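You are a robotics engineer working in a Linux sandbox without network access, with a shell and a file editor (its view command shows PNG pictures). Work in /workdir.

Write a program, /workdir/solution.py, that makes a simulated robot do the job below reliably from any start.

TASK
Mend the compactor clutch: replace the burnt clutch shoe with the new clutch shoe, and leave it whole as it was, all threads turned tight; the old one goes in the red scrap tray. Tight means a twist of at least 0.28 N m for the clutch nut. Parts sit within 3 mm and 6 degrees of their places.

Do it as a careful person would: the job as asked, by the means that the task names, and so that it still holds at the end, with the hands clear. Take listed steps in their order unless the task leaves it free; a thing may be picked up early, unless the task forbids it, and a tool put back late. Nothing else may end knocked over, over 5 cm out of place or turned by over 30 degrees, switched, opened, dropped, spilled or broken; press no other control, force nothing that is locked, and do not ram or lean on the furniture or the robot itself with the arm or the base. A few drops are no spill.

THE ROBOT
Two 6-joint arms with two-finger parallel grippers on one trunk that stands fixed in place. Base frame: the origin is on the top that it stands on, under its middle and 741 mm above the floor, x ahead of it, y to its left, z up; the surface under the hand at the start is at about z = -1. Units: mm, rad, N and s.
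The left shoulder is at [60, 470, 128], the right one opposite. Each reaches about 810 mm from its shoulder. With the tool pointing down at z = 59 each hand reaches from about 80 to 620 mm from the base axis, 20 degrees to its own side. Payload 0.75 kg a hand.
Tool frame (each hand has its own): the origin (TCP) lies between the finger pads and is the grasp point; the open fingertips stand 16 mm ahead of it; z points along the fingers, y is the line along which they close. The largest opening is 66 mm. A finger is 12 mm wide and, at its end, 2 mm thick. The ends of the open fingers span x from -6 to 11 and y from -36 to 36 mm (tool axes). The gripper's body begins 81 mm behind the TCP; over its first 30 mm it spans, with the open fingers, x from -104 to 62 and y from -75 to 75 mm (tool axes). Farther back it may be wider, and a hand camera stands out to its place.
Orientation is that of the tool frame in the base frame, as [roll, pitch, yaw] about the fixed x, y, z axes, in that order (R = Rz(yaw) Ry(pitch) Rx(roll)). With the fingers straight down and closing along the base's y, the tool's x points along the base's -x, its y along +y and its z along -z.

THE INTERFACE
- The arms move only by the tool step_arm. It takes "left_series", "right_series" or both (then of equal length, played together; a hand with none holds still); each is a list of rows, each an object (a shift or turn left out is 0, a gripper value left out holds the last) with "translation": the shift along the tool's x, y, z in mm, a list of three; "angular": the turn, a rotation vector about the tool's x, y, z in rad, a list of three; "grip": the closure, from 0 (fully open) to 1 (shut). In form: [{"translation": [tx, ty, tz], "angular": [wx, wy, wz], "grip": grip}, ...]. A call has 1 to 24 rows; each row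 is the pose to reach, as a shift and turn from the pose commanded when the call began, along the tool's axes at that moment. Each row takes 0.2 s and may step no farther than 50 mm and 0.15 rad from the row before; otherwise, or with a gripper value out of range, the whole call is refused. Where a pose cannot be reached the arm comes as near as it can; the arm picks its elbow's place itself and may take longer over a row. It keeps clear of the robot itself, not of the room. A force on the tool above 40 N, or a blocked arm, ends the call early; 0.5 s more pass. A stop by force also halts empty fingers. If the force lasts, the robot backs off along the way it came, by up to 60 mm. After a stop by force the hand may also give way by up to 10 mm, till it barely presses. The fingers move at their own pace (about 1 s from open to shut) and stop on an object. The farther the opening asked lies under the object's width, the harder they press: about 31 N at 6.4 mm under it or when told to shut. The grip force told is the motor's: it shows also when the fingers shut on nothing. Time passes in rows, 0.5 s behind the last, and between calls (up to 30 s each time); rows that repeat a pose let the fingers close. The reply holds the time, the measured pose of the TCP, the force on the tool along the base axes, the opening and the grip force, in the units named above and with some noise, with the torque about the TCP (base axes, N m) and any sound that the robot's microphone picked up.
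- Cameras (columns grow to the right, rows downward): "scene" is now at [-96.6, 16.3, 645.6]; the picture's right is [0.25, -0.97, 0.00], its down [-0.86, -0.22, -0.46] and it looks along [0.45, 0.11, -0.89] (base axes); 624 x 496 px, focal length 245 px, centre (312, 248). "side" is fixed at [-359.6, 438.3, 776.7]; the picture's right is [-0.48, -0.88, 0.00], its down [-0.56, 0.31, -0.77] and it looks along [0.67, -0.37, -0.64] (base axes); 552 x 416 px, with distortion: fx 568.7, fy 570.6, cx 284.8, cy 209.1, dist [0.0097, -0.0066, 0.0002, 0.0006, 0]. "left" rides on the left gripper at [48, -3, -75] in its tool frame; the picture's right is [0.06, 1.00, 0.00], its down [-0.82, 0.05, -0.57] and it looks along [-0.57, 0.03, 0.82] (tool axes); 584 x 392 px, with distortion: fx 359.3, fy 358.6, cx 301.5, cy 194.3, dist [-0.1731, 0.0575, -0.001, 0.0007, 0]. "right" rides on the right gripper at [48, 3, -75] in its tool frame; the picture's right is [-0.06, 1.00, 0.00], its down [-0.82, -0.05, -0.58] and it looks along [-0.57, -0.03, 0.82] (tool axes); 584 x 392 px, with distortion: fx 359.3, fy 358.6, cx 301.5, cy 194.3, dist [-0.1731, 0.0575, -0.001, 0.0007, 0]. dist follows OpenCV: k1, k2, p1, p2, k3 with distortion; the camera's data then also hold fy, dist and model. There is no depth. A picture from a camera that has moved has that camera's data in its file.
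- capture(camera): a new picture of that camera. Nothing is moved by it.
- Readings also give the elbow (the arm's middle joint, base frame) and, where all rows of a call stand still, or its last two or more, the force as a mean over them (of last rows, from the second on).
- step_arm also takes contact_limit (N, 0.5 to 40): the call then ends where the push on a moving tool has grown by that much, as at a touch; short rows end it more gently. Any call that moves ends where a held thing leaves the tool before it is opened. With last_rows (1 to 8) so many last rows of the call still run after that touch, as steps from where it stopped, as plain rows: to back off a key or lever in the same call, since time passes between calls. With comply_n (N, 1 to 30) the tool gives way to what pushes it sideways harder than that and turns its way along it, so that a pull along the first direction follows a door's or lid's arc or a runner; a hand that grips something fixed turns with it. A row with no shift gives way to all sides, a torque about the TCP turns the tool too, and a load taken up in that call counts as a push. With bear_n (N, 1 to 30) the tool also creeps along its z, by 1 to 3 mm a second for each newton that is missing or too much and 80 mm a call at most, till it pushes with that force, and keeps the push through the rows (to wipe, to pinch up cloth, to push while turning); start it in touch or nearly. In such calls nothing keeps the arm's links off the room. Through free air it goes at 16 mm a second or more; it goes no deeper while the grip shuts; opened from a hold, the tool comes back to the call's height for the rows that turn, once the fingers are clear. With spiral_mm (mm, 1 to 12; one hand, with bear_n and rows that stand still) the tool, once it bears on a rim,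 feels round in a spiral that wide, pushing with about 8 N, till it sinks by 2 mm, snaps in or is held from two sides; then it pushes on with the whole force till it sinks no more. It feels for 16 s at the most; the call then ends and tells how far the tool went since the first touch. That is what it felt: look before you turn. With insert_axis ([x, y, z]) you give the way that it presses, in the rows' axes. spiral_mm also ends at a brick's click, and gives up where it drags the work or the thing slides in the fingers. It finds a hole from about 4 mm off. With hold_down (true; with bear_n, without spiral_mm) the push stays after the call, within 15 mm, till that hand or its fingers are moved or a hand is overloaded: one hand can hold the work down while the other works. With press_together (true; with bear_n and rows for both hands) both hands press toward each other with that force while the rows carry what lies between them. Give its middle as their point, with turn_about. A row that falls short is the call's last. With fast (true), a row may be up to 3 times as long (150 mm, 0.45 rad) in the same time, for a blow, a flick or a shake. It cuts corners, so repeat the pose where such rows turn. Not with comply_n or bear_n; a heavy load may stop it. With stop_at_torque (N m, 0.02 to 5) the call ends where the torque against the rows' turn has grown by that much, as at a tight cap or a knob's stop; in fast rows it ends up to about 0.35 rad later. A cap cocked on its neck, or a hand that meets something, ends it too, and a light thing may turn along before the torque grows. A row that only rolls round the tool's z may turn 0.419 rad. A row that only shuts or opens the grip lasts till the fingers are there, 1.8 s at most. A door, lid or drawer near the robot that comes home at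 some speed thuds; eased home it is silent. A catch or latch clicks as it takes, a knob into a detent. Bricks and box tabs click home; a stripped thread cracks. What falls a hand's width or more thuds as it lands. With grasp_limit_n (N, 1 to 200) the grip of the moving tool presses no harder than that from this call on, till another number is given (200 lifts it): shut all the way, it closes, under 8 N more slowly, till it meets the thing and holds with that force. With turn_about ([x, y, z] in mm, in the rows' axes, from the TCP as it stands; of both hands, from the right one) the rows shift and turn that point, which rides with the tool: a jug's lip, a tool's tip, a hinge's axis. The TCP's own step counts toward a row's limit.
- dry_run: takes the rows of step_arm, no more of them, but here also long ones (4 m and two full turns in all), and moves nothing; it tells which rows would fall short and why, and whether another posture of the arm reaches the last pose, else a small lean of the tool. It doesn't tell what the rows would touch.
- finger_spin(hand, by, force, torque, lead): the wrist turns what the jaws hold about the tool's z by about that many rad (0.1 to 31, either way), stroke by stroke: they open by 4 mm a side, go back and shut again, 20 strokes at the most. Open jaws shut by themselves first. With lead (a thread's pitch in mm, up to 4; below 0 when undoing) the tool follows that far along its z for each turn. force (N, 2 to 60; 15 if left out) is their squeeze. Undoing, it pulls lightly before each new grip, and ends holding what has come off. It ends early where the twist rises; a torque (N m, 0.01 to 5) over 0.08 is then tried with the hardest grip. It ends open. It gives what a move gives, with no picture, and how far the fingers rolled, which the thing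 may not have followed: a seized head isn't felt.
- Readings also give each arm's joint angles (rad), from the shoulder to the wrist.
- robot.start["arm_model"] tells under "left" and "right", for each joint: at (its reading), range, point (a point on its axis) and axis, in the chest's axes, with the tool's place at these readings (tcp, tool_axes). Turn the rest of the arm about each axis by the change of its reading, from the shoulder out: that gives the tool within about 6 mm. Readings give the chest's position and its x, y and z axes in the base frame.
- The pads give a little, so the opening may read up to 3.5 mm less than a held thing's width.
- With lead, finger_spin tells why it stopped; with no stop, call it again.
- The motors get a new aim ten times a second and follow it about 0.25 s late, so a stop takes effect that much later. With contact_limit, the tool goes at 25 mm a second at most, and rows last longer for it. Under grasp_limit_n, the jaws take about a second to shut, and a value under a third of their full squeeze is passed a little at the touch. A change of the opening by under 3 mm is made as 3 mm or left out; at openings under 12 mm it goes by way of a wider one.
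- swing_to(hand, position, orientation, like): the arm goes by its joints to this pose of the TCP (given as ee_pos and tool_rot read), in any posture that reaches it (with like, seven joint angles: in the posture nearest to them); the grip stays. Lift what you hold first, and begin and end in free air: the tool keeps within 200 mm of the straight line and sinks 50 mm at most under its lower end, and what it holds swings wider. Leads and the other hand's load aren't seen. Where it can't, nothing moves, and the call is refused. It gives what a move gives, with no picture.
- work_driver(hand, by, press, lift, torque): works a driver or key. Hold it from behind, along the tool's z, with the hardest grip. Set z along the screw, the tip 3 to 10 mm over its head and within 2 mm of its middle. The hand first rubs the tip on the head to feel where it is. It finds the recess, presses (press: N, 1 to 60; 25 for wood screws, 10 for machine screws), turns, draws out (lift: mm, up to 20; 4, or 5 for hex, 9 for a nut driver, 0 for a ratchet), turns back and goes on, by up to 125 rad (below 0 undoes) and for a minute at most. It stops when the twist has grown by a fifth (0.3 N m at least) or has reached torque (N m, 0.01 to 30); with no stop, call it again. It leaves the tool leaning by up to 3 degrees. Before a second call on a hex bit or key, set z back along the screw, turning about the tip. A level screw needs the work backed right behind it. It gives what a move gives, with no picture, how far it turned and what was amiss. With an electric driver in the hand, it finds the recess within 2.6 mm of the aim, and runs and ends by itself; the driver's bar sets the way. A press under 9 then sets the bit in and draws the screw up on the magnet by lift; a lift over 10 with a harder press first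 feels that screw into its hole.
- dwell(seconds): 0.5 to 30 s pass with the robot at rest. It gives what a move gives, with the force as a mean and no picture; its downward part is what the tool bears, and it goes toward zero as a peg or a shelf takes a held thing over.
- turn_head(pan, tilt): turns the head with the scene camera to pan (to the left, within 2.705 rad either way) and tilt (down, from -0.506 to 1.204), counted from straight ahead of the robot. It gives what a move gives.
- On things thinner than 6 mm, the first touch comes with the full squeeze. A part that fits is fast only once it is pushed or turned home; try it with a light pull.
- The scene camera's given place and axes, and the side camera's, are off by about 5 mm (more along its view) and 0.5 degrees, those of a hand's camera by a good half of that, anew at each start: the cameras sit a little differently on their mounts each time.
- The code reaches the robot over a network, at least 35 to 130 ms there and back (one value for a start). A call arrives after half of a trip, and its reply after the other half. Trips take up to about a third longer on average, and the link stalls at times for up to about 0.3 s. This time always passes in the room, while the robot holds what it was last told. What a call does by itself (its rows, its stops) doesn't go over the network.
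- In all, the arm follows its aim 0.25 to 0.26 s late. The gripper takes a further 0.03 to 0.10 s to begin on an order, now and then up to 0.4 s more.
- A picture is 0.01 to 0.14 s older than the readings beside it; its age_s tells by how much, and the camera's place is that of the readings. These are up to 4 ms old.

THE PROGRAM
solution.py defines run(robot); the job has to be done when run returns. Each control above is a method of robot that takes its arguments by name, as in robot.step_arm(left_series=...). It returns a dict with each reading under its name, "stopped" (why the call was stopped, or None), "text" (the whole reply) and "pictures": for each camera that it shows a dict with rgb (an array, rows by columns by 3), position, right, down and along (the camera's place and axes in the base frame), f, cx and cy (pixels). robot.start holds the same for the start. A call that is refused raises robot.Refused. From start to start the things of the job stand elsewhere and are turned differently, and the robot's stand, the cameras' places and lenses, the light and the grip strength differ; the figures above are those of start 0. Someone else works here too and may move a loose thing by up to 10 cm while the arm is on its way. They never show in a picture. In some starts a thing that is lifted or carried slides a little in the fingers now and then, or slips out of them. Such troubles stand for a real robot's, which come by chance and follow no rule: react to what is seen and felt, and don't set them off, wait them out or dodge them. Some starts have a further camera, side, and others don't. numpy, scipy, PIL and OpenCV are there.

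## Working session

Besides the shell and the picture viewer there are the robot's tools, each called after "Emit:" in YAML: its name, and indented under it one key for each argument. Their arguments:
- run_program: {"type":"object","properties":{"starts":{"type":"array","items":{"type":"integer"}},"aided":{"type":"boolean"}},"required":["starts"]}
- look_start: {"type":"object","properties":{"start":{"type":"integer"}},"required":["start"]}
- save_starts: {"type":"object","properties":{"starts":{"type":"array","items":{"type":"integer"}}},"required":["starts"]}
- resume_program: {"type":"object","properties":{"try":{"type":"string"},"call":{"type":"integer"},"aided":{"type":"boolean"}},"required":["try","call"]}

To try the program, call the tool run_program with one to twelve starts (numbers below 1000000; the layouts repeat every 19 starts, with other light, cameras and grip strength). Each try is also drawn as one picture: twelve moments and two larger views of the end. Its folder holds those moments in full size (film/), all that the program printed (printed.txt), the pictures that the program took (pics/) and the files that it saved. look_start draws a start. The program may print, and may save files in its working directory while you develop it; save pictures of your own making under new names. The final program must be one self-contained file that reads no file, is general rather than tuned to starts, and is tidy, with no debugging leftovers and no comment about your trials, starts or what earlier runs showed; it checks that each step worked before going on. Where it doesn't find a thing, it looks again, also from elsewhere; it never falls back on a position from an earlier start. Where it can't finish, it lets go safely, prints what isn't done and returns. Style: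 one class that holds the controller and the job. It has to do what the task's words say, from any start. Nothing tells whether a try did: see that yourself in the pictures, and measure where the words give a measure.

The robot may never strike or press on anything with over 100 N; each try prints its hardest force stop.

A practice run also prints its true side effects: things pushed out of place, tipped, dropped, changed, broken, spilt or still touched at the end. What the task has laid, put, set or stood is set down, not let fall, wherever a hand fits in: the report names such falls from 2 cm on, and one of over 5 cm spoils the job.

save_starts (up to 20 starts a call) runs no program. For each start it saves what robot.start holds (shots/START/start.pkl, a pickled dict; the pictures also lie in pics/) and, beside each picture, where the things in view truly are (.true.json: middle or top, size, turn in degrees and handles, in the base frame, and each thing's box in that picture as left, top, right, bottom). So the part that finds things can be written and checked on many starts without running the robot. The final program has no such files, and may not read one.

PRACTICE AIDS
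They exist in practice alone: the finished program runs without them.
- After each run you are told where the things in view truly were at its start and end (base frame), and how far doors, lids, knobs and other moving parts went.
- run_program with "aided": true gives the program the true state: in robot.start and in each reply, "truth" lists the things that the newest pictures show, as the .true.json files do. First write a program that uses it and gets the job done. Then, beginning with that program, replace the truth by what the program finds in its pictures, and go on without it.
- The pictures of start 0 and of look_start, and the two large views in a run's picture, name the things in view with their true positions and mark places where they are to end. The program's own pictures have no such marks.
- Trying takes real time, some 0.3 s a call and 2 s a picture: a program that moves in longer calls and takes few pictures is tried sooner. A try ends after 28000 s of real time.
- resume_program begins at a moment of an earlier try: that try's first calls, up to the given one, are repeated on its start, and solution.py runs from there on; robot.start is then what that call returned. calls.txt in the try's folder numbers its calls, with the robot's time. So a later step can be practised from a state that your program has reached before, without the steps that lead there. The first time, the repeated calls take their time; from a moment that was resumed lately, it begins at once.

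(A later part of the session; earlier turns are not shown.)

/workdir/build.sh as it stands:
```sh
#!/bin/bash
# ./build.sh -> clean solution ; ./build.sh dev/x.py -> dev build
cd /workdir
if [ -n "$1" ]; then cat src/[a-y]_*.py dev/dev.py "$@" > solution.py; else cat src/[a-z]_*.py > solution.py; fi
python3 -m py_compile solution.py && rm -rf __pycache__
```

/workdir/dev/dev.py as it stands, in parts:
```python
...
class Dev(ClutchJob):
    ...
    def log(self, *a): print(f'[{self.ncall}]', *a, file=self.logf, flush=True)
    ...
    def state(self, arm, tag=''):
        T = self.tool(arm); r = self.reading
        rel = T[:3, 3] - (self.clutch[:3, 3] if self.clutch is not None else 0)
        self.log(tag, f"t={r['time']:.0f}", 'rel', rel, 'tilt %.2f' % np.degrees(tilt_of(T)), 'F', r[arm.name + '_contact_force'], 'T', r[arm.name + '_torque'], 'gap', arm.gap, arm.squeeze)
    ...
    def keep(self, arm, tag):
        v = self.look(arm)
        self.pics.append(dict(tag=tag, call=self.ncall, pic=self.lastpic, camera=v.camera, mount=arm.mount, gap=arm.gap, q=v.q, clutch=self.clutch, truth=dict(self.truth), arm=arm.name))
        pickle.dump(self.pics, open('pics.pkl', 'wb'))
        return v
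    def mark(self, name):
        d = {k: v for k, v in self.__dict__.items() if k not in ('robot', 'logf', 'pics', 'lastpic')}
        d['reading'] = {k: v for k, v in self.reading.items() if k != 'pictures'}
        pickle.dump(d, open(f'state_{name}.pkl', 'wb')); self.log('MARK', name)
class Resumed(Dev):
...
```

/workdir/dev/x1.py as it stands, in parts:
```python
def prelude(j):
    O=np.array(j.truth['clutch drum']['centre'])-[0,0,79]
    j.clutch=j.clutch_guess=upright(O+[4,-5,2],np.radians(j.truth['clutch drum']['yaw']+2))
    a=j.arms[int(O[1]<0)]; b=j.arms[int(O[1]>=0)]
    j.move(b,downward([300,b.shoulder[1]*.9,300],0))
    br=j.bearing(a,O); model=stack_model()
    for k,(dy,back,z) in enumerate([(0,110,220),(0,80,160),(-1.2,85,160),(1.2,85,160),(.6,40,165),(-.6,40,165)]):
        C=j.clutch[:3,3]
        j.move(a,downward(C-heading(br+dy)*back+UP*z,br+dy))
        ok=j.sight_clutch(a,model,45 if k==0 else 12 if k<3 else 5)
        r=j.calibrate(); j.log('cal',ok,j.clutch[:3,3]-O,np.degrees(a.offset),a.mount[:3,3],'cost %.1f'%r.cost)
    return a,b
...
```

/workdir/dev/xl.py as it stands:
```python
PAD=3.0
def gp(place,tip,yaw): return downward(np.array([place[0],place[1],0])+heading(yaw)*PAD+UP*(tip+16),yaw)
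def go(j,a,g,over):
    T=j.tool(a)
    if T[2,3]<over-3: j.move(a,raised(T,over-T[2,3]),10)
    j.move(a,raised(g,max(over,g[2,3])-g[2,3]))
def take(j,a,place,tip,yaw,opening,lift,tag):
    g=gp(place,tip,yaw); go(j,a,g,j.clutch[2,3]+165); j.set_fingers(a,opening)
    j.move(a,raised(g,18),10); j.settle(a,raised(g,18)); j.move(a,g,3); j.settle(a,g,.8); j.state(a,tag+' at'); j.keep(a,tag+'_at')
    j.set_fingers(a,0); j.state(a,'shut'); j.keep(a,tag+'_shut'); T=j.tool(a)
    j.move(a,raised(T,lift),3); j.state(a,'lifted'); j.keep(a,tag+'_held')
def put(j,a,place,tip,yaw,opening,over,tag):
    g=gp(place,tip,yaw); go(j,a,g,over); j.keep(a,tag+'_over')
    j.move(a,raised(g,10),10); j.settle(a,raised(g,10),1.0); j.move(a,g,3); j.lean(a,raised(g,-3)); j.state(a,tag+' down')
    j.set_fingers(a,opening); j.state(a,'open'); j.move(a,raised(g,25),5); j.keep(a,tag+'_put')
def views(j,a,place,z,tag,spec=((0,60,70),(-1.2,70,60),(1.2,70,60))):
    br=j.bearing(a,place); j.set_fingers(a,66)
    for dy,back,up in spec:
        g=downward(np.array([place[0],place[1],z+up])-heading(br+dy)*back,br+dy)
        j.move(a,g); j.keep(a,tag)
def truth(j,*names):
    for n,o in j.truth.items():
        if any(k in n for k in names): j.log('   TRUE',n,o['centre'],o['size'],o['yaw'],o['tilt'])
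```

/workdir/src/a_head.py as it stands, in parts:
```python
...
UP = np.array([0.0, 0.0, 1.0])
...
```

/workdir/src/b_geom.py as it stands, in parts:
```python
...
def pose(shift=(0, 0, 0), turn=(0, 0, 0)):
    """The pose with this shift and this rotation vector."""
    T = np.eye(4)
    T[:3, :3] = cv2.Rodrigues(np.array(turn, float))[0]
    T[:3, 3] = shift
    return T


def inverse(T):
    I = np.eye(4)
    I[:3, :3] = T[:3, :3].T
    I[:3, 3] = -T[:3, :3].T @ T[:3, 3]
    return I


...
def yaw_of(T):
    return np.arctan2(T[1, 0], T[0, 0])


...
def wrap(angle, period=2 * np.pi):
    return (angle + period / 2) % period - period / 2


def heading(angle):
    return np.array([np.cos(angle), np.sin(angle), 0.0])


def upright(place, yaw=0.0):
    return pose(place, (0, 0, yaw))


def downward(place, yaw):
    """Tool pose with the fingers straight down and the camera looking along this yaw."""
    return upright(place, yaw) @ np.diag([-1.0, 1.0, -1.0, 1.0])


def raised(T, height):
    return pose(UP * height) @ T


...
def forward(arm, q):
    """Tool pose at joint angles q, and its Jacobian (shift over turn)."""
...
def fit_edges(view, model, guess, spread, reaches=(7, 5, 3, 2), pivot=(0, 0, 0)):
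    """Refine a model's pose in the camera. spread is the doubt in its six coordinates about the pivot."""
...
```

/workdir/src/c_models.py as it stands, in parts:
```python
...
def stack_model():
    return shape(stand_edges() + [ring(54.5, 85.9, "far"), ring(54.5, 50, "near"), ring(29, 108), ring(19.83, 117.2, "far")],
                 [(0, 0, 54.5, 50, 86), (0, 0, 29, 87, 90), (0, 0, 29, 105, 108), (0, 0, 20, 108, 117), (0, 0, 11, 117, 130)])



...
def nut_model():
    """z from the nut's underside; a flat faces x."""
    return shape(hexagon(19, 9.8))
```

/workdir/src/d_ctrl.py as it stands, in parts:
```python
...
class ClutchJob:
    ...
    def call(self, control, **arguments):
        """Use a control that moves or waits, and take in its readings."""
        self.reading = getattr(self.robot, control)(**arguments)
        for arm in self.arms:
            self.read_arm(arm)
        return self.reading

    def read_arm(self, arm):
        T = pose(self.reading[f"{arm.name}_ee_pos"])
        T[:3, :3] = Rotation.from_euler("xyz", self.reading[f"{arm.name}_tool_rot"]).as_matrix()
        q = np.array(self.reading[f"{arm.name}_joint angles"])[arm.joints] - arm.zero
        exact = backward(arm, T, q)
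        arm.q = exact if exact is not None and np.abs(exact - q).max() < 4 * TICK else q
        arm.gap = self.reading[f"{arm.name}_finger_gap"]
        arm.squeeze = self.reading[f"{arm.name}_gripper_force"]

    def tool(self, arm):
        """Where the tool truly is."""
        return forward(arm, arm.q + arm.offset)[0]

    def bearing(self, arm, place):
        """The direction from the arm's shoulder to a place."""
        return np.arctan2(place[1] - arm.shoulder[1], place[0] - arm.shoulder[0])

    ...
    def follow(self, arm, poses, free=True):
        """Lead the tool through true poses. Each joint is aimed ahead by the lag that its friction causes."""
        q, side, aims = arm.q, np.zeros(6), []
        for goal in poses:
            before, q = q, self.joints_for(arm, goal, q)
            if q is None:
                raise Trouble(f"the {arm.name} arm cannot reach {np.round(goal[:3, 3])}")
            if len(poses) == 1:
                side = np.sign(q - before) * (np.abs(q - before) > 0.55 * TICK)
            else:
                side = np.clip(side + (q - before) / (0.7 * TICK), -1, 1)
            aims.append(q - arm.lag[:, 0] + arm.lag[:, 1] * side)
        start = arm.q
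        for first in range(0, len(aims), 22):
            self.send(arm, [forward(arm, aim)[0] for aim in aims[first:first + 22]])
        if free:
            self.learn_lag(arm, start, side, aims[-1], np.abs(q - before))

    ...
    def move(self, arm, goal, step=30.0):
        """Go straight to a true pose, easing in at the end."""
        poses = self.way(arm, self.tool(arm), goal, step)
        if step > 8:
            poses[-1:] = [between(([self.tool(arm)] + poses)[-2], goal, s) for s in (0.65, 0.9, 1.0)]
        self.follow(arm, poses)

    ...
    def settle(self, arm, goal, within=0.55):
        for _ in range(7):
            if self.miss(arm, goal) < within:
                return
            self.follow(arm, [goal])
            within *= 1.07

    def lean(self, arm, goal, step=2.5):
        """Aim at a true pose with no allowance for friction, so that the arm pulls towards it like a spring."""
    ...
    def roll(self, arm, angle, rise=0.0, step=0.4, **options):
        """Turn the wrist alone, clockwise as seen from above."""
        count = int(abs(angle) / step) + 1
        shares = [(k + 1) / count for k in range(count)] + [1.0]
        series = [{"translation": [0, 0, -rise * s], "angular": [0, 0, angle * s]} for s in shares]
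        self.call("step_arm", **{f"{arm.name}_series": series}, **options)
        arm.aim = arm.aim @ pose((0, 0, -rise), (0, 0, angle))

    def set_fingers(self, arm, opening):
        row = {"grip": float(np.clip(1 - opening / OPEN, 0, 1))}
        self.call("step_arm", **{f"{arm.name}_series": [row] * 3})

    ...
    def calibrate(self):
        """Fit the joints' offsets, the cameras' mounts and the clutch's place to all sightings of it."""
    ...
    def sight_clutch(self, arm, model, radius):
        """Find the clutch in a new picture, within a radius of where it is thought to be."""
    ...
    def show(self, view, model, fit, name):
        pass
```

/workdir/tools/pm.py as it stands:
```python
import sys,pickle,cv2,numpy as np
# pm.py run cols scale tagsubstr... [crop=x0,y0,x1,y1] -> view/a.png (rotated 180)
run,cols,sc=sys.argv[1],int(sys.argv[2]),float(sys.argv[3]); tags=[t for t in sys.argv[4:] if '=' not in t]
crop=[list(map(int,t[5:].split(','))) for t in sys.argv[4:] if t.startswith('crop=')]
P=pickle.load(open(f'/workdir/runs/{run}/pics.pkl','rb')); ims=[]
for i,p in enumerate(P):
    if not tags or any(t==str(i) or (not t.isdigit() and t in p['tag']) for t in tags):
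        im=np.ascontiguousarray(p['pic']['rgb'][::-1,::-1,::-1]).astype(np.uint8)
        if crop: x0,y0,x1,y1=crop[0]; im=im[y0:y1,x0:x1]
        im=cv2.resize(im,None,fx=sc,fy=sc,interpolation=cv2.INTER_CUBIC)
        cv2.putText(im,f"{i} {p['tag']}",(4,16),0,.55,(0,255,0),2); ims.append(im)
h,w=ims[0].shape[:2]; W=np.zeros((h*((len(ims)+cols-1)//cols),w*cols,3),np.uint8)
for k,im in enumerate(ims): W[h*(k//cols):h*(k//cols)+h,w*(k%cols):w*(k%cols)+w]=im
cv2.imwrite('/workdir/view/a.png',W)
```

View /workdir/view/a.png

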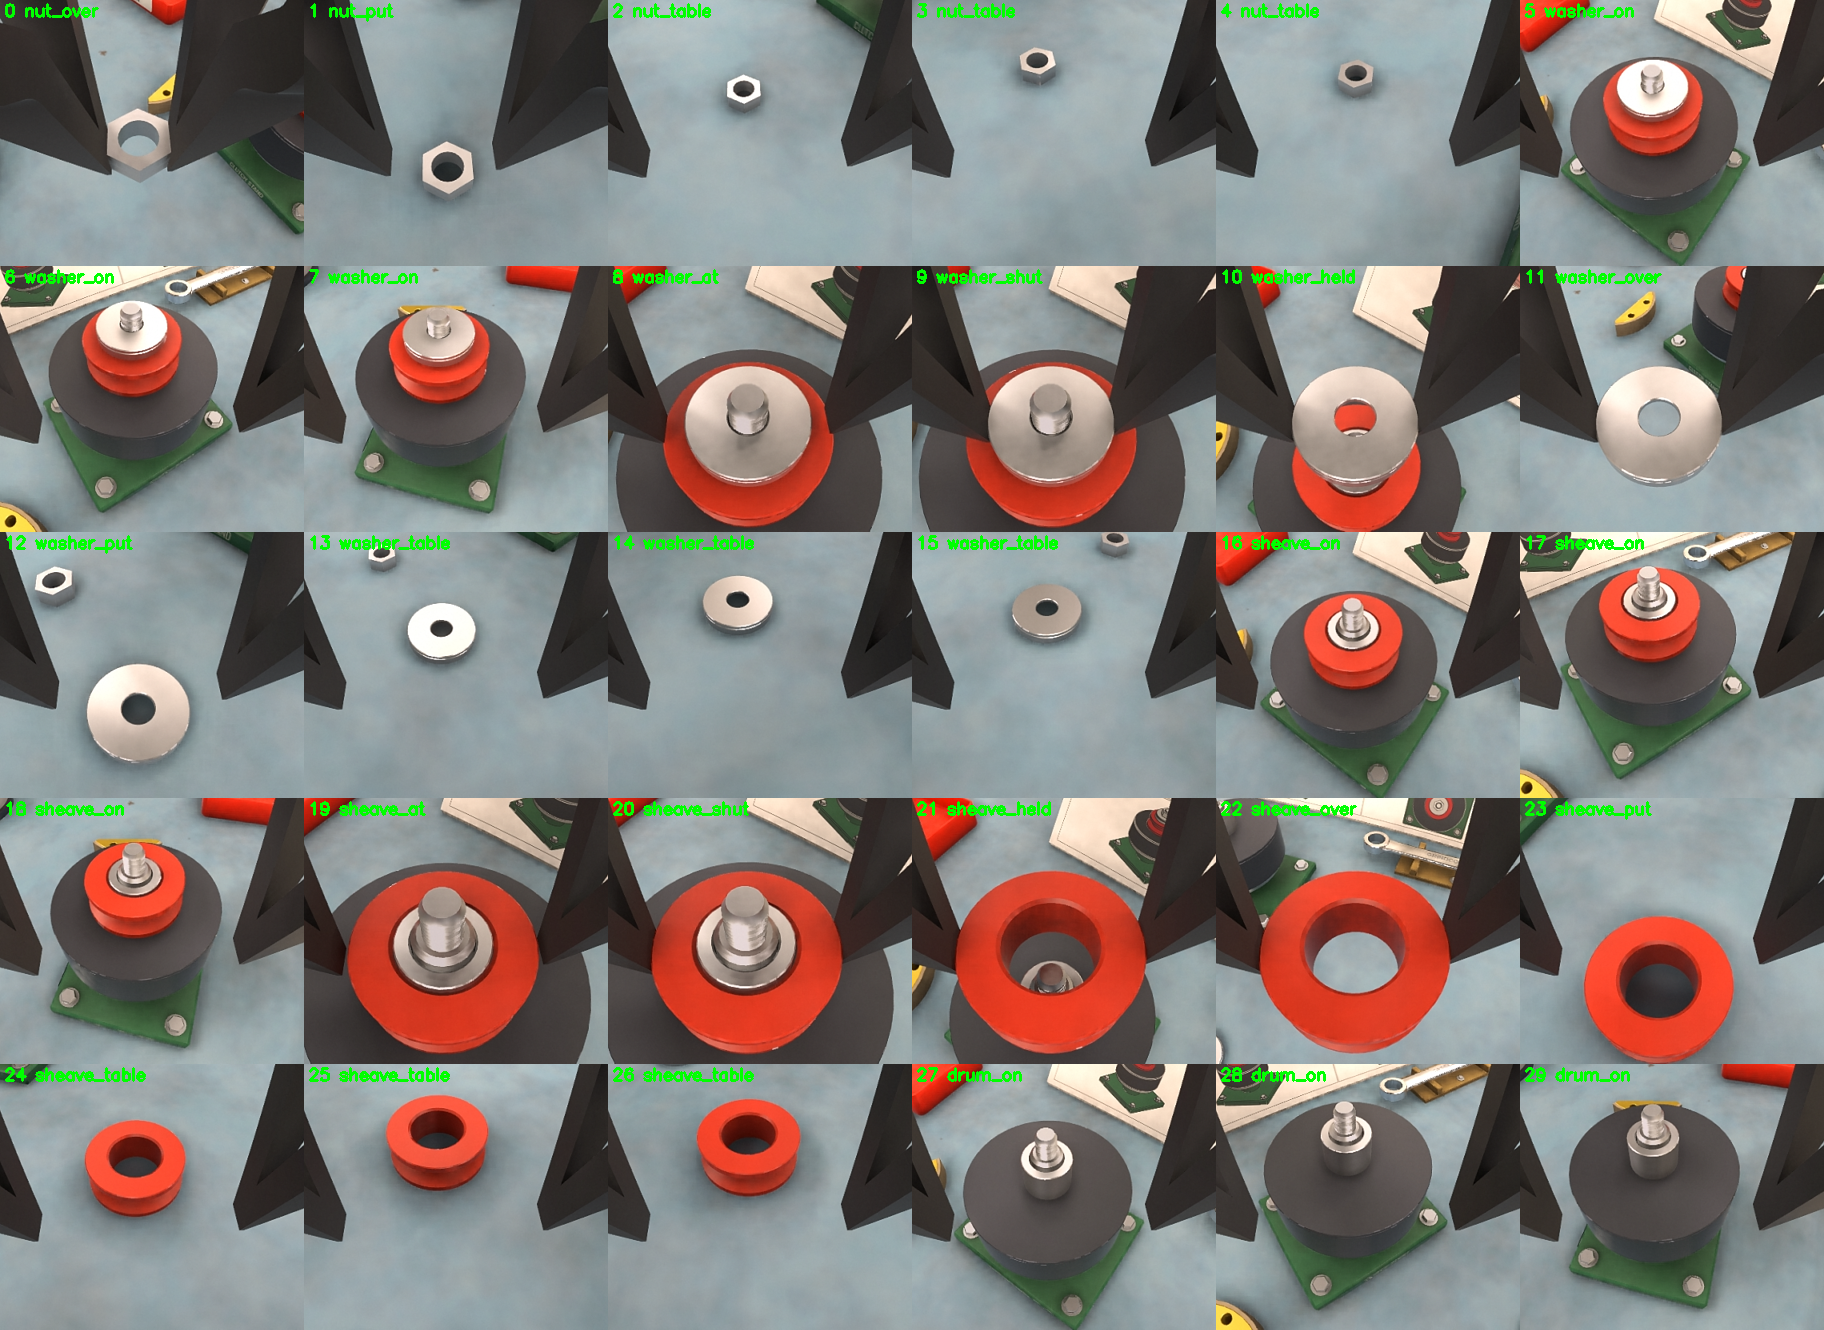

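```bash
cd /workdir
cat > dev/x3.py <<'EOF'
def run(robot):
    j=Resumed(robot,'/workdir/runs/014_start1/state_drum.pkl')
    a=j.arms[1]; C=j.clutch[:3,3]; br=j.bearing(a,C); z0=C[2]
    take(j,a,C,z0+90,br,44,100,'drum'); truth(j,'drum','cover')
    P=np.array([385,-380,z0]); put(j,a,P,z0+41,j.bearing(a,P),44,z0+200,'drum'); views(j,a,P,z0+50,'drum_table'); truth(j,'drum')
    go(j,a,gp(C,z0+150,br),z0+170); views(j,a,C,z0+100,'cover_on'); views(j,a,C,z0+70,'cover_on',((0,110,60),(-1.2,110,60)))
    truth(j,'')
    j.mark('cover')
EOF
./build.sh dev/xl.py dev/x3.py
```

```text
(no output)
```

Emit:
resume_program:
  try: "runs/014_start1"
  call: 207
  aided: true

```text
start 1: the program crashed; ended at 446 s after 62 calls; force stops 0; side effects: none; picture: runs/015_start1/film.png
truly, at the start (base frame, mm): clutch shoe middle [252.0, 15.0, 0.0], turned -62.0 degrees; clutch drum middle [325.0, -87.0, 69.0], turned -75.0 degrees; belt sheave middle [325.0, -87.0, 87.0], turned -75.0 degrees; cup washer middle [325.0, -87.0, 103.0], turned -75.0 degrees; clutch nut middle [325.0, -87.0, 112.0], turned -75.0 degrees; red scrap tray top [325.0, 224.0, -6.0], turned -71.0 degrees; scrap tray middle [325.0, 224.0, 8.0], turned -71.0 degrees; leaflet middle [591.0, -103.0, 123.0], turned -77.0 degrees; spanner middle [485.0, -277.0, 9.0], turned -75.0 degrees
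truly, at the end (base frame, mm): clutch shoe middle [252.0, 15.0, 0.0], turned -62.0 degrees; clutch drum middle [325.0, -87.0, 69.0], turned -74.0 degrees; belt sheave middle [325.0, -87.0, 87.0], turned -74.0 degrees; cup washer middle [177.0, -192.0, -6.0], turned -62.0 degrees; clutch nut middle [165.0, -114.0, -5.0], turned 41.0 degrees; red scrap tray top [325.0, 224.0, -6.0], turned -71.0 degrees; scrap tray middle [325.0, 224.0, 8.0], turned -71.0 degrees; spanner middle [485.0, -277.0, 9.0], turned -75.0 degrees; leaflet middle [591.0, -103.0, 123.0], turned -77.0 degrees
Traceback (most recent call last):
  File "solution.py", line 711, in run
    truth(j,'')
    ~~~~~^^^^^^
  File "solution.py", line 704, in truth
    if any(k in n for k in names): j.log('   TRUE',n,o['centre'],o['size'],o['yaw'],o['tilt'])
                                                     ~^^^^^^^^^^
KeyError: 'centre'
```

```bash
cd /workdir && cut -c1-150 runs/015_start1/log.txt; python3 tools/pm.py 015_start1 5 0.8 crop=60,40,520,392
```

```text
[226] drum at t=372 rel [  1.49   2.59 124.8 ] tilt 2.10 F [-10.8, -11.9, 32.1] T [-0.66, 0.1, -0.06] gap 44.1 0.1
[228]   !! step_arm stopped in row 2 (right hand): the held thing left the tool; the commanded pose is now the measured one stopped in row 2 (right ha
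[228] shut t=374 rel [ 13.99  17.01 125.18] tilt 6.45 F [-0.1, 2.1, 2.3] T [0.01, 0.02, 0.02] gap 0.0 17.5
[231] lifted t=383 rel [ 33.16  45.33 243.29] tilt 12.16 F [-2.0, -3.3, -0.9] T [0.04, 0.01, 0.01] gap 0.0 17.5
[232]    TRUE clutch drum [325.0, -87.0, 69.0] [109.0, 109.0, 60.0] -74.0 0
[243] drum down t=399 rel [  53.32 -288.35   55.25] tilt 0.26 F [-0.1, 0.3, 0.8] T [-0.05, 0.05, -0.03] gap 0.0 17.6
[244] open t=401 rel [  54.02 -288.51   55.19] tilt 0.31 F [0.1, -0.4, -0.6] T [0.03, -0.04, 0.05] gap 44.5 0.1
[254]    TRUE clutch drum [325.0, -87.0, 69.0] [109.0, 109.0, 60.0] -74.0 0
[269]    TRUE clutch shoe [252.0, 15.0, 0.0] [23.0, 77.0, 20.0] -62.0 0
[269]    TRUE clutch drum [325.0, -87.0, 69.0] [109.0, 109.0, 60.0] -74.0 0
[269]    TRUE belt sheave [325.0, -87.0, 87.0] [58.0, 58.0, 22.0] -74.0 0
[269]    TRUE cup washer [177.0, -192.0, -6.0] [40.0, 40.0, 8.0] -62.0 0
[269]    TRUE clutch nut [165.0, -114.0, -5.0] [19.0, 22.0, 10.0] 41.0 0
```

View /workdir/view/a.png

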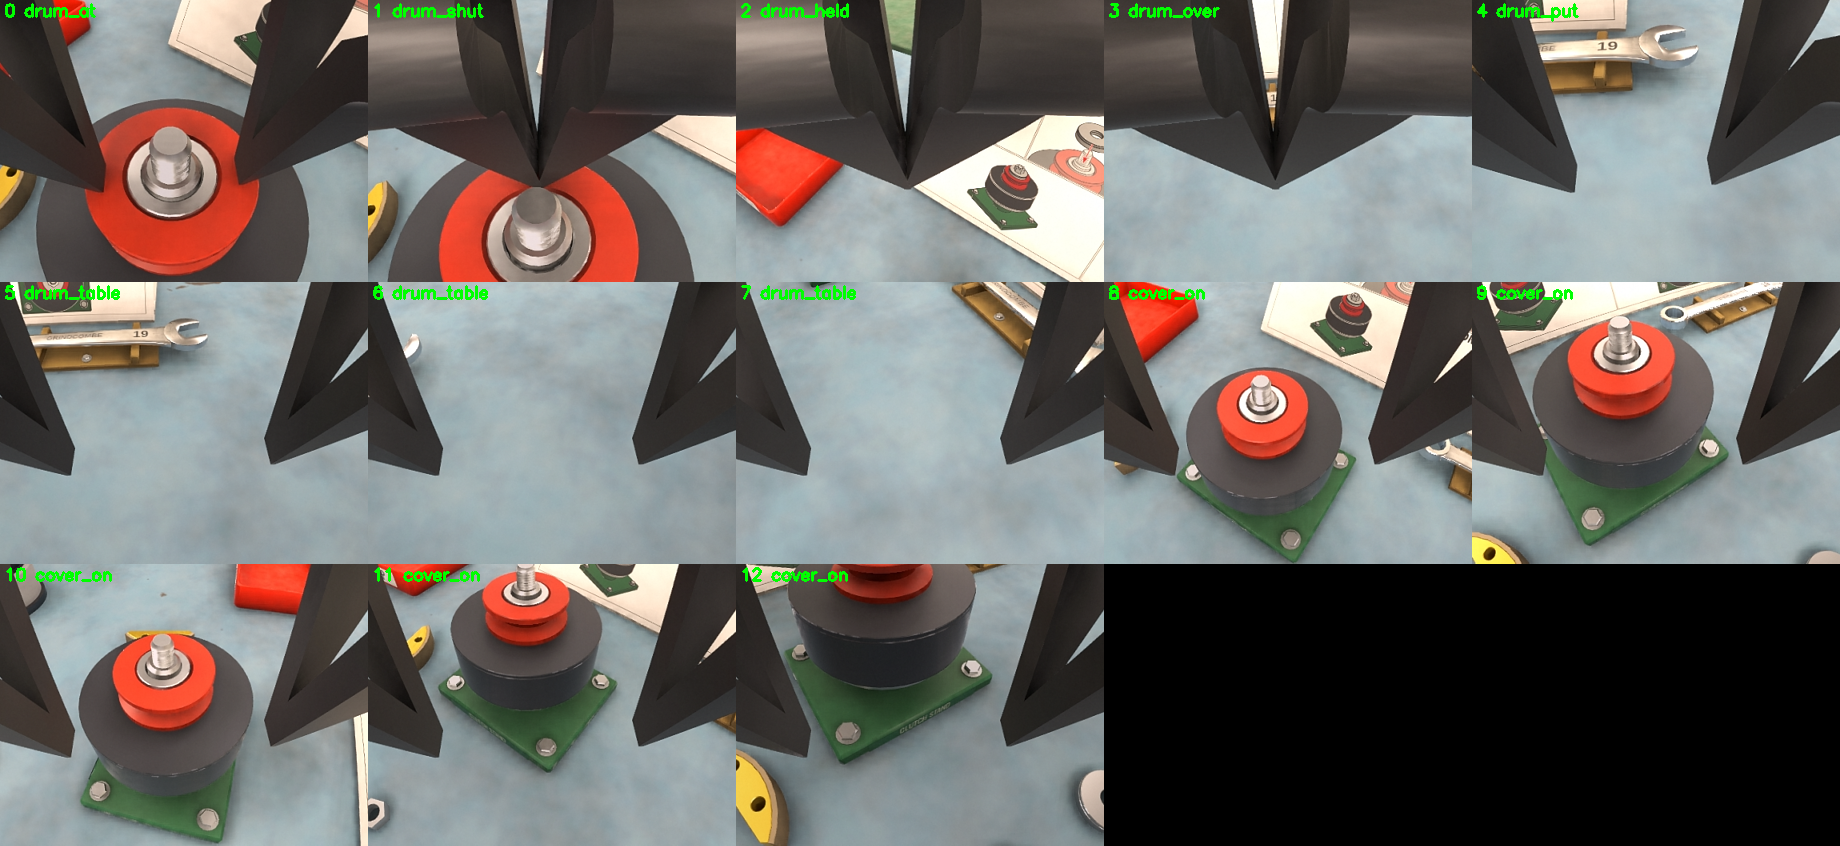

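```bash
cd /workdir
python3 - <<'EOF'
s=open('/workdir/src/d_ctrl.py').read()
s=s.replace('''        for arm in self.arms:
            self.read_arm(arm)
        return self.reading
''','''        for arm in self.arms:
            self.read_arm(arm)
            if "now the measured one" in self.reading["text"] and f"{arm.name}_series" in arguments:
                arm.aim = forward(arm, arm.q)[0]
        return self.reading
''')
s=s.replace('''        arm.squeeze = self.reading[f"{arm.name}_gripper_force"]
''','''        arm.squeeze = self.reading[f"{arm.name}_gripper_force"]
        arm.force = np.array(self.reading[f"{arm.name}_contact_force"])
''')
s=s.replace('''        if free:
            self.learn_lag''','''        if free and np.linalg.norm(arm.force - [0, 0, min(0, arm.force[2])]) < 7:
            self.learn_lag''')
open('/workdir/src/d_ctrl.py','w').write(s)
EOF
cat >> dev/xl.py <<'EOF'
def prelude(j):
    O=np.array(j.truth['clutch drum']['centre'])-[0,0,79]
    j.clutch=j.clutch_guess=upright(O+[4,-5,2],np.radians(j.truth['clutch drum']['yaw']+2))
    a=j.arms[int(O[1]<0)]; b=j.arms[int(O[1]>=0)]
    j.move(b,downward([300,b.shoulder[1]*.9,300],0))
    br=j.bearing(a,O); model=stack_model()
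    for k,(dy,back,z) in enumerate([(0,110,220),(0,80,160),(-1.2,85,160),(1.2,85,160),(.6,40,165),(-.6,40,165)]):
        C=j.clutch[:3,3]
        j.move(a,downward(C-heading(br+dy)*back+UP*z,br+dy))
        ok=j.sight_clutch(a,model,45 if k==0 else 12 if k<3 else 5)
        r=j.calibrate(); j.log('cal',ok,j.clutch[:3,3]-O,np.degrees(a.offset),a.mount[:3,3],'cost %.1f'%r.cost)
    return a,b
def unscrew(j,a):
    C=j.clutch[:3,3]; br=j.bearing(a,C)
    g=downward(C+[0,0,160],br); j.move(a,g)
    v=j.keep(a,'above'); m=nut_model(); fits=[]
    for yaw in np.radians(np.arange(0,60,7.5)):
        for z in (117.2,119.5):
            fits.append(fit_edges(v,m,inverse(v.camera)@upright(C+[0,0,z],yaw),[.5,.5,1.5,.005,.005,.1],(5,3,2)))
    f=max(fits,key=lambda f:f.count); j.show(v,m,f,'nut')
    N=v.camera@f.seen; z=N[2,3]-C[2]-.5
    yaw=br-2.4+wrap(yaw_of(N)+np.pi/2-(br-2.4),np.pi/3)
    j.set_fingers(a,34); j.move(a,downward(C+[0,0,150],yaw)); j.move(a,downward(C+[0,0,z+17.3],yaw),3)
    for k in range(9):
        g=downward(C+[0,0,z+17.3-min(1,.5*k)],yaw); j.settle(a,g,.8)
        j.set_fingers(a,0)
        T=j.tool(a); j.lean(a,raised(T,6))
        ang=yaw-(br+2.618); rise=-ang/2/np.pi*1.75
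        j.roll(a,ang,rise); z+=rise; j.state(a,'rolled')
        if j.tool(a)[2,3]-T[2,3]>rise+2: break
        j.lean(a,j.tool(a))
        j.set_fingers(a,32)
        j.roll(a,5*np.pi/3); yaw=br+2.618-5*np.pi/3
    T=j.tool(a); j.move(a,raised(T,20),4); j.state(a,'lifted'); j.keep(a,'nut_held')
def truth(j,*names):
    for n,o in j.truth.items():
        if any(k in n for k in names) and 'centre' in o: j.log('   TRUE',n,o['centre'],o['size'],o['yaw'],o['tilt'])
def tput(j,*a):
    try: put(j,*a)
    except Trouble as e: j.log('LOST',e)
EOF
cat > dev/x3.py <<'EOF'
def run(robot):
    j=Dev(robot); a,b=prelude(j)
    C=j.clutch[:3,3]; br=j.bearing(a,C); z0=C[2]
    unscrew(j,a)
    P=np.array([170,-120,z0]); tput(j,a,P,z0+1,j.bearing(a,P),34,z0+160,'nut')
    take(j,a,C,z0+110.5,br,54,30,'washer')
    P=np.array([180,-200,z0]); tput(j,a,P,z0+1.5,j.bearing(a,P),54,z0+160,'washer')
    take(j,a,C,z0+99,br,66,55,'sheave'); truth(j,'sheave','drum')
    P=np.array([270,-300,z0]); tput(j,a,P,z0+13,j.bearing(a,P),66,z0+170,'sheave')
    take(j,a,C,z0+90,br,44,100,'drum'); truth(j,'drum','cover')
    P=np.array([385,-380,z0]); tput(j,a,P,z0+41,j.bearing(a,P),44,z0+200,'drum'); views(j,a,P,z0+50,'drum_table'); truth(j,'drum')
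    go(j,a,gp(C,z0+150,br),z0+170); views(j,a,C,z0+100,'cover_on'); views(j,a,C,z0+70,'cover_on',((0,110,60),(-1.2,110,60)))
    truth(j,'')
    j.mark('cover')
EOF
./build.sh dev/xl.py dev/x3.py
```

```text
(no output)
```

Emit:
run_program:
  starts: [1]
  aided: true

```text
start 1: the program ran to its end; ended at 316 s after 178 calls; force stops 0; side effects: none; picture: runs/016_start1/film.png
truly, at the start (base frame, mm): clutch shoe middle [252.0, 15.0, 0.0], turned -62.0 degrees; clutch drum middle [325.0, -87.0, 69.0], turned -75.0 degrees; belt sheave middle [325.0, -87.0, 87.0], turned -75.0 degrees; cup washer middle [325.0, -87.0, 103.0], turned -75.0 degrees; clutch nut middle [325.0, -87.0, 112.0], turned -75.0 degrees; red scrap tray top [325.0, 224.0, -6.0], turned -71.0 degrees; scrap tray middle [325.0, 224.0, 8.0], turned -71.0 degrees; leaflet middle [591.0, -103.0, 123.0], turned -77.0 degrees; spanner middle [485.0, -277.0, 9.0], turned -75.0 degrees
truly, at the end (base frame, mm): clutch shoe middle [252.0, 15.0, 0.0], turned -62.0 degrees; clutch shoe middle [352.0, -114.0, 46.0], turned -45.0 degrees; clutch shoe middle [335.0, -50.0, 46.0], turned 75.0 degrees; shoe cover middle [325.0, -87.0, 65.0], turned -75.0 degrees; clutch drum middle [380.0, -376.0, 20.0], turned -114.0 degrees; belt sheave middle [266.0, -296.0, 1.0], turned -90.0 degrees; cup washer middle [174.0, -196.0, -6.0], turned -63.0 degrees; clutch nut middle [164.0, -112.0, -5.0], turned 42.0 degrees; burnt clutch shoe middle [288.0, -97.0, 46.0], turned -165.0 degrees; red scrap tray top [325.0, 224.0, -6.0], turned -71.0 degrees; scrap tray middle [325.0, 224.0, 8.0], turned -71.0 degrees; spanner middle [485.0, -277.0, 9.0], turned -75.0 degrees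; leaflet middle [591.0, -103.0, 123.0], turned -77.0 degrees
```

```bash
cd /workdir && tail -32 runs/016_start1/log.txt | cut -c1-150 ; python3 tools/pm.py 016_start1 4 1.0 drum cover crop=60,40,520,392
```

```text
[81] nut down t=159 rel [-161.91  -25.37   20.16] tilt 0.91 F [-0.5, -2.2, 5.9] T [-0.13, 0.04, 0.01] gap 18.1 24.9
[82] open t=160 rel [-161.76  -25.14   18.99] tilt 1.03 F [-0.2, 0.5, 0.7] T [-0.05, -0.04, -0.01] gap 34.0 0.1
[93] washer at t=177 rel [  2.02   2.46 127.18] tilt 0.12 F [0.3, 0.1, -0.9] T [0.04, -0.06, -0.04] gap 54.2 0.1
[95] shut t=178 rel [  2.14   2.35 128.25] tilt 0.19 F [-0.1, -0.3, -0.8] T [0.04, -0.01, -0.01] gap 39.3 25.0
[97] lifted t=181 rel [  1.96   2.15 155.49] tilt 0.60 F [0.7, 0.9, -1.9] T [0.02, -0.04, 0.04] gap 39.3 25.5
[104] washer down t=192 rel [-150.46 -106.47   18.97] tilt 0.26 F [-0.6, -1.1, 7.5] T [-0.08, 0.04, 0.02] gap 39.3 24.8
[105] open t=194 rel [-150.3  -105.93   19.  ] tilt 0.49 F [-0.6, 0.9, 0.6] T [-0.01, 0.02, 0.01] gap 54.2 0.0
[117] sheave at t=212 rel [  1.52   1.92 115.68] tilt 0.10 F [-0.6, -1.3, 1.1] T [0.03, -0.02, -0.02] gap 65.9 0.0
[119] shut t=214 rel [  1.42   1.91 115.66] tilt 0.07 F [-0.4, -1.6, -0.1] T [-0.01, -0.11, -0.04] gap 57.1 24.9
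[121] lifted t=218 rel [  0.75   0.58 166.69] tilt 0.54 F [-0.1, 0.2, -3.3] T [0.05, -0.02, 0.0] gap 57.1 25.0
[122]    TRUE clutch drum [325.0, -87.0, 69.0] [109.0, 109.0, 60.0] -75.0 0
[122]    TRUE belt sheave [324.0, -88.0, 138.0] [58.0, 58.0, 22.0] -75.0 1
[130] sheave down t=231 rel [ -58.87 -207.6    29.74] tilt 0.50 F [0.7, -1.9, 6.2] T [-0.1, 0.07, -0.03] gap 57.1 25.2
[131] open t=232 rel [ -58.48 -207.27   29.75] tilt 0.56 F [-0.2, 0.0, 0.6] T [-0.06, 0.03, 0.03] gap 65.9 0.0
[141] drum at t=249 rel [  1.81   2.79 106.06] tilt 0.08 F [1.2, 1.7, 0.9] T [-0.06, 0.0, 0.0] gap 44.1 0.0
[143] shut t=250 rel [  1.51   2.39 105.85] tilt 0.14 F [-0.2, 1.1, 2.3] T [-0.08, 0.05, 0.06] gap 29.4 25.5
[146] lifted t=259 rel [  1.87   1.42 198.  ] tilt 1.30 F [-0.2, -0.9, -6.7] T [0.05, 0.02, -0.04] gap 29.4 25.0
[147]    TRUE clutch drum [324.0, -88.0, 161.0] [109.0, 109.0, 60.0] -75.0 1
[152] drum down t=269 rel [  56.31 -288.3    56.64] tilt 0.38 F [0.5, 0.1, -4.1] T [0.0, 0.04, 0.01] gap 29.4 25.0
[153] open t=270 rel [  56.31 -288.3    56.64] tilt 0.38 F [1.0, 0.8, 1.0] T [-0.03, 0.03, -0.01] gap 43.5 0.1
[163]    TRUE clutch drum [380.0, -376.0, 20.0] [109.0, 109.0, 60.0] -114.0 0
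[178]    TRUE clutch shoe [335.0, -50.0, 46.0] [23.0, 77.0, 20.0] 75.0 0
[178]    TRUE clutch drum [380.0, -376.0, 20.0] [109.0, 109.0, 60.0] -114.0 0
[178]    TRUE belt sheave [266.0, -296.0, 1.0] [58.0, 58.0, 22.0] -90.0 0
[178]    TRUE cup washer [174.0, -196.0, -6.0] [40.0, 40.0, 8.0] -63.0 0
[178]    TRUE clutch nut [164.0, -112.0, -5.0] [19.0, 22.0, 10.0] 42.0 0
[178]    TRUE scrap tray [325.0, 224.0, 8.0] [160.0, 120.0, 35.0] -71.0 0
[178]    TRUE leaflet [591.0, -103.0, 123.0] [420.0, 193.0, 265.0] -77.0 0
[178]    TRUE spanner [485.0, -277.0, 9.0] [235.0, 44.0, 12.0] -75.0 2
[178]    TRUE burnt clutch shoe [288.0, -97.0, 46.0] [23.0, 77.0, 20.0] -165.0 0
[178]    TRUE shoe cover [325.0, -87.0, 65.0] [92.0, 92.0, 16.0] -75.0 0
[178] MARK cover
```

View /workdir/view/a.png

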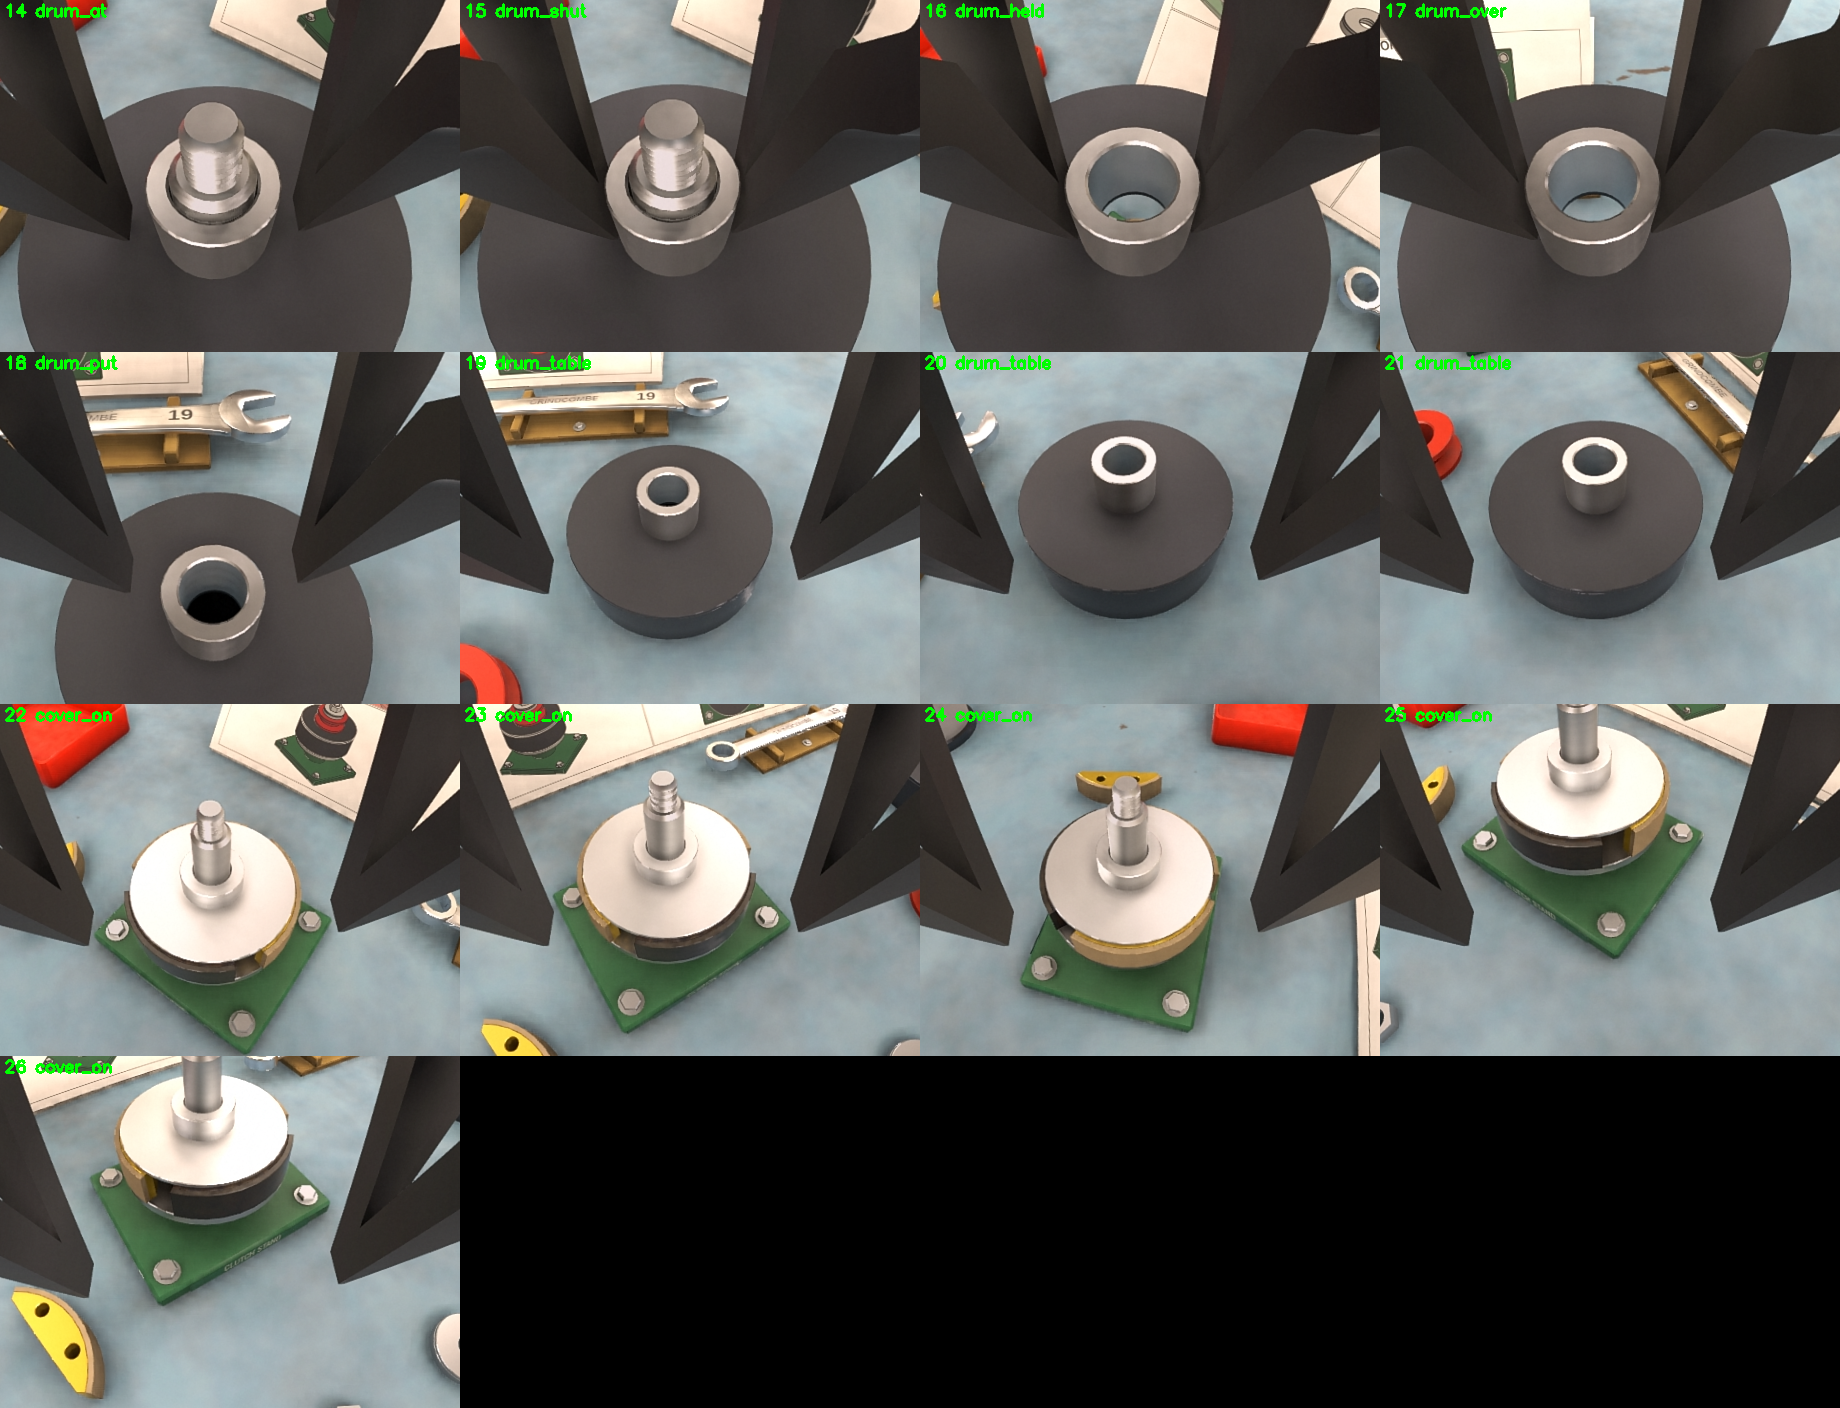

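```bash
cd /workdir
cat >> dev/xl.py <<'EOF'
def shoe_grip(j,a,G,out,tilt,lean=0):
    br=j.bearing(a,G); yaw=br+wrap(out+np.pi/2-br,np.pi)
    return pose(G,heading(out+np.pi/2)*tilt)@downward((0,0,0),yaw)@pose(turn=(0,lean,0))@pose((-PAD,0,-16))
EOF
cat > dev/x3.py <<'EOF'
def run(robot):
    j=Dev(robot); a,b=prelude(j)
    C=j.clutch[:3,3]; br=j.bearing(a,C); z0=C[2]
    unscrew(j,a)
    P=np.array([170,-120,z0]); tput(j,a,P,z0+1,j.bearing(a,P),34,z0+160,'nut')
    take(j,a,C,z0+110.5,br,54,30,'washer')
    P=np.array([180,-200,z0]); tput(j,a,P,z0+1.5,j.bearing(a,P),54,z0+160,'washer')
    take(j,a,C,z0+99,br,66,55,'sheave'); truth(j,'sheave','drum')
    P=np.array([270,-300,z0]); tput(j,a,P,z0+13,j.bearing(a,P),66,z0+170,'sheave')
    take(j,a,C,z0+90,br,44,100,'drum'); truth(j,'drum','cover')
    P=np.array([385,-380,z0]); tput(j,a,P,z0+41,j.bearing(a,P),44,z0+200,'drum')
    take(j,a,C,z0+72,br,48,80,'cover'); truth(j,'cover')
    P=np.array([270,-420,z0]); tput(j,a,P,z0+5,j.bearing(a,P),48,z0+170,'cover'); views(j,a,P,z0+10,'cover_table'); truth(j,'cover')
    go(j,a,gp(C,z0+150,br),z0+170); views(j,a,C,z0+100,'shoes',((0,60,60),(-1.2,70,60),(1.2,70,60),(0,20,55),(-2.2,60,55),(2.2,60,55)))
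    truth(j,'shoe'); j.mark('shoes')
    out=np.radians(j.truth['burnt clutch shoe']['yaw'])
    g=shoe_grip(j,a,C+heading(out)*38.3+UP*58,out,np.radians(14))
    j.set_fingers(a,30); j.move(a,raised(g,90)); j.move(a,raised(g,20),10); j.settle(a,raised(g,20)); j.keep(a,'burnt_over')
    for z in (15,10,5,0):
        j.move(a,raised(g,z),3); j.state(a,'down'); j.log(j.tool(a)[:3,3]-raised(g,z)[:3,3])
    j.keep(a,'burnt_at'); j.set_fingers(a,0); j.state(a,'shut'); j.keep(a,'burnt_shut'); truth(j,'burnt')
    for z in (5,10,15,20,25,30):
        j.move(a,raised(g,z),3); j.state(a,'up'); j.keep(a,'burnt_up'); truth(j,'burnt')
    j.move(a,raised(g,90),10); j.keep(a,'burnt_held')
    P=np.array([300,-200,z0]); g=shoe_grip(j,a,P+UP*12,out,np.radians(14))
    j.move(a,raised(g,130)); j.move(a,raised(g,10),10); j.move(a,g,3); j.lean(a,raised(g,-2)); j.set_fingers(a,36); j.move(a,raised(g,40),10)
    views(j,a,P,z0+10,'burnt_table'); truth(j,'burnt')
    go(j,a,gp(C,z0+150,br),z0+170); views(j,a,C,z0+100,'pins',((0,60,60),(-1.2,70,60),(1.2,70,60),(0,20,55)))
    views(j,a,C,z0+60,'pins',((0,110,60),(-1.0,110,40)))
    go(j,a,gp([252,15],z0+150,br),z0+170); views(j,a,[252,15],z0+10,'new_table',((0,50,60),(-1.2,50,50),(1.2,50,50),(2.3,50,50)))
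EOF
./build.sh dev/xl.py dev/x3.py
```

```text
(no output)
```

Emit:
run_program:
  starts: [1]
  aided: true

```text
start 1: the program ran to its end; ended at 528 s after 313 calls; force stops 0; side effects: none; picture: runs/017_start1/film.png
truly, at the start (base frame, mm): clutch shoe middle [252.0, 15.0, 0.0], turned -62.0 degrees; clutch drum middle [325.0, -87.0, 69.0], turned -75.0 degrees; belt sheave middle [325.0, -87.0, 87.0], turned -75.0 degrees; cup washer middle [325.0, -87.0, 103.0], turned -75.0 degrees; clutch nut middle [325.0, -87.0, 112.0], turned -75.0 degrees; red scrap tray top [325.0, 224.0, -6.0], turned -71.0 degrees; scrap tray middle [325.0, 224.0, 8.0], turned -71.0 degrees; leaflet middle [591.0, -103.0, 123.0], turned -77.0 degrees; spanner middle [485.0, -277.0, 9.0], turned -75.0 degrees
truly, at the end (base frame, mm): clutch shoe middle [252.0, 15.0, 0.0], turned -62.0 degrees; clutch shoe middle [352.0, -114.0, 46.0], turned -45.0 degrees; clutch shoe middle [335.0, -50.0, 46.0], turned 75.0 degrees; shoe cover middle [267.0, -416.0, -2.0], turned -116.0 degrees; clutch drum middle [381.0, -376.0, 20.0], turned -114.0 degrees; belt sheave middle [266.0, -295.0, 1.0], turned -90.0 degrees; cup washer middle [174.0, -197.0, -6.0], turned -64.0 degrees; clutch nut middle [164.0, -113.0, -5.0], turned -18.0 degrees; burnt clutch shoe middle [295.0, -194.0, 6.0], turned -165.0 degrees; red scrap tray top [325.0, 224.0, -6.0], turned -71.0 degrees; scrap tray middle [325.0, 224.0, 8.0], turned -71.0 degrees; leaflet middle [591.0, -103.0, 123.0], turned -77.0 degrees; spanner middle [485.0, -277.0, 9.0], turned -75.0 degrees
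```

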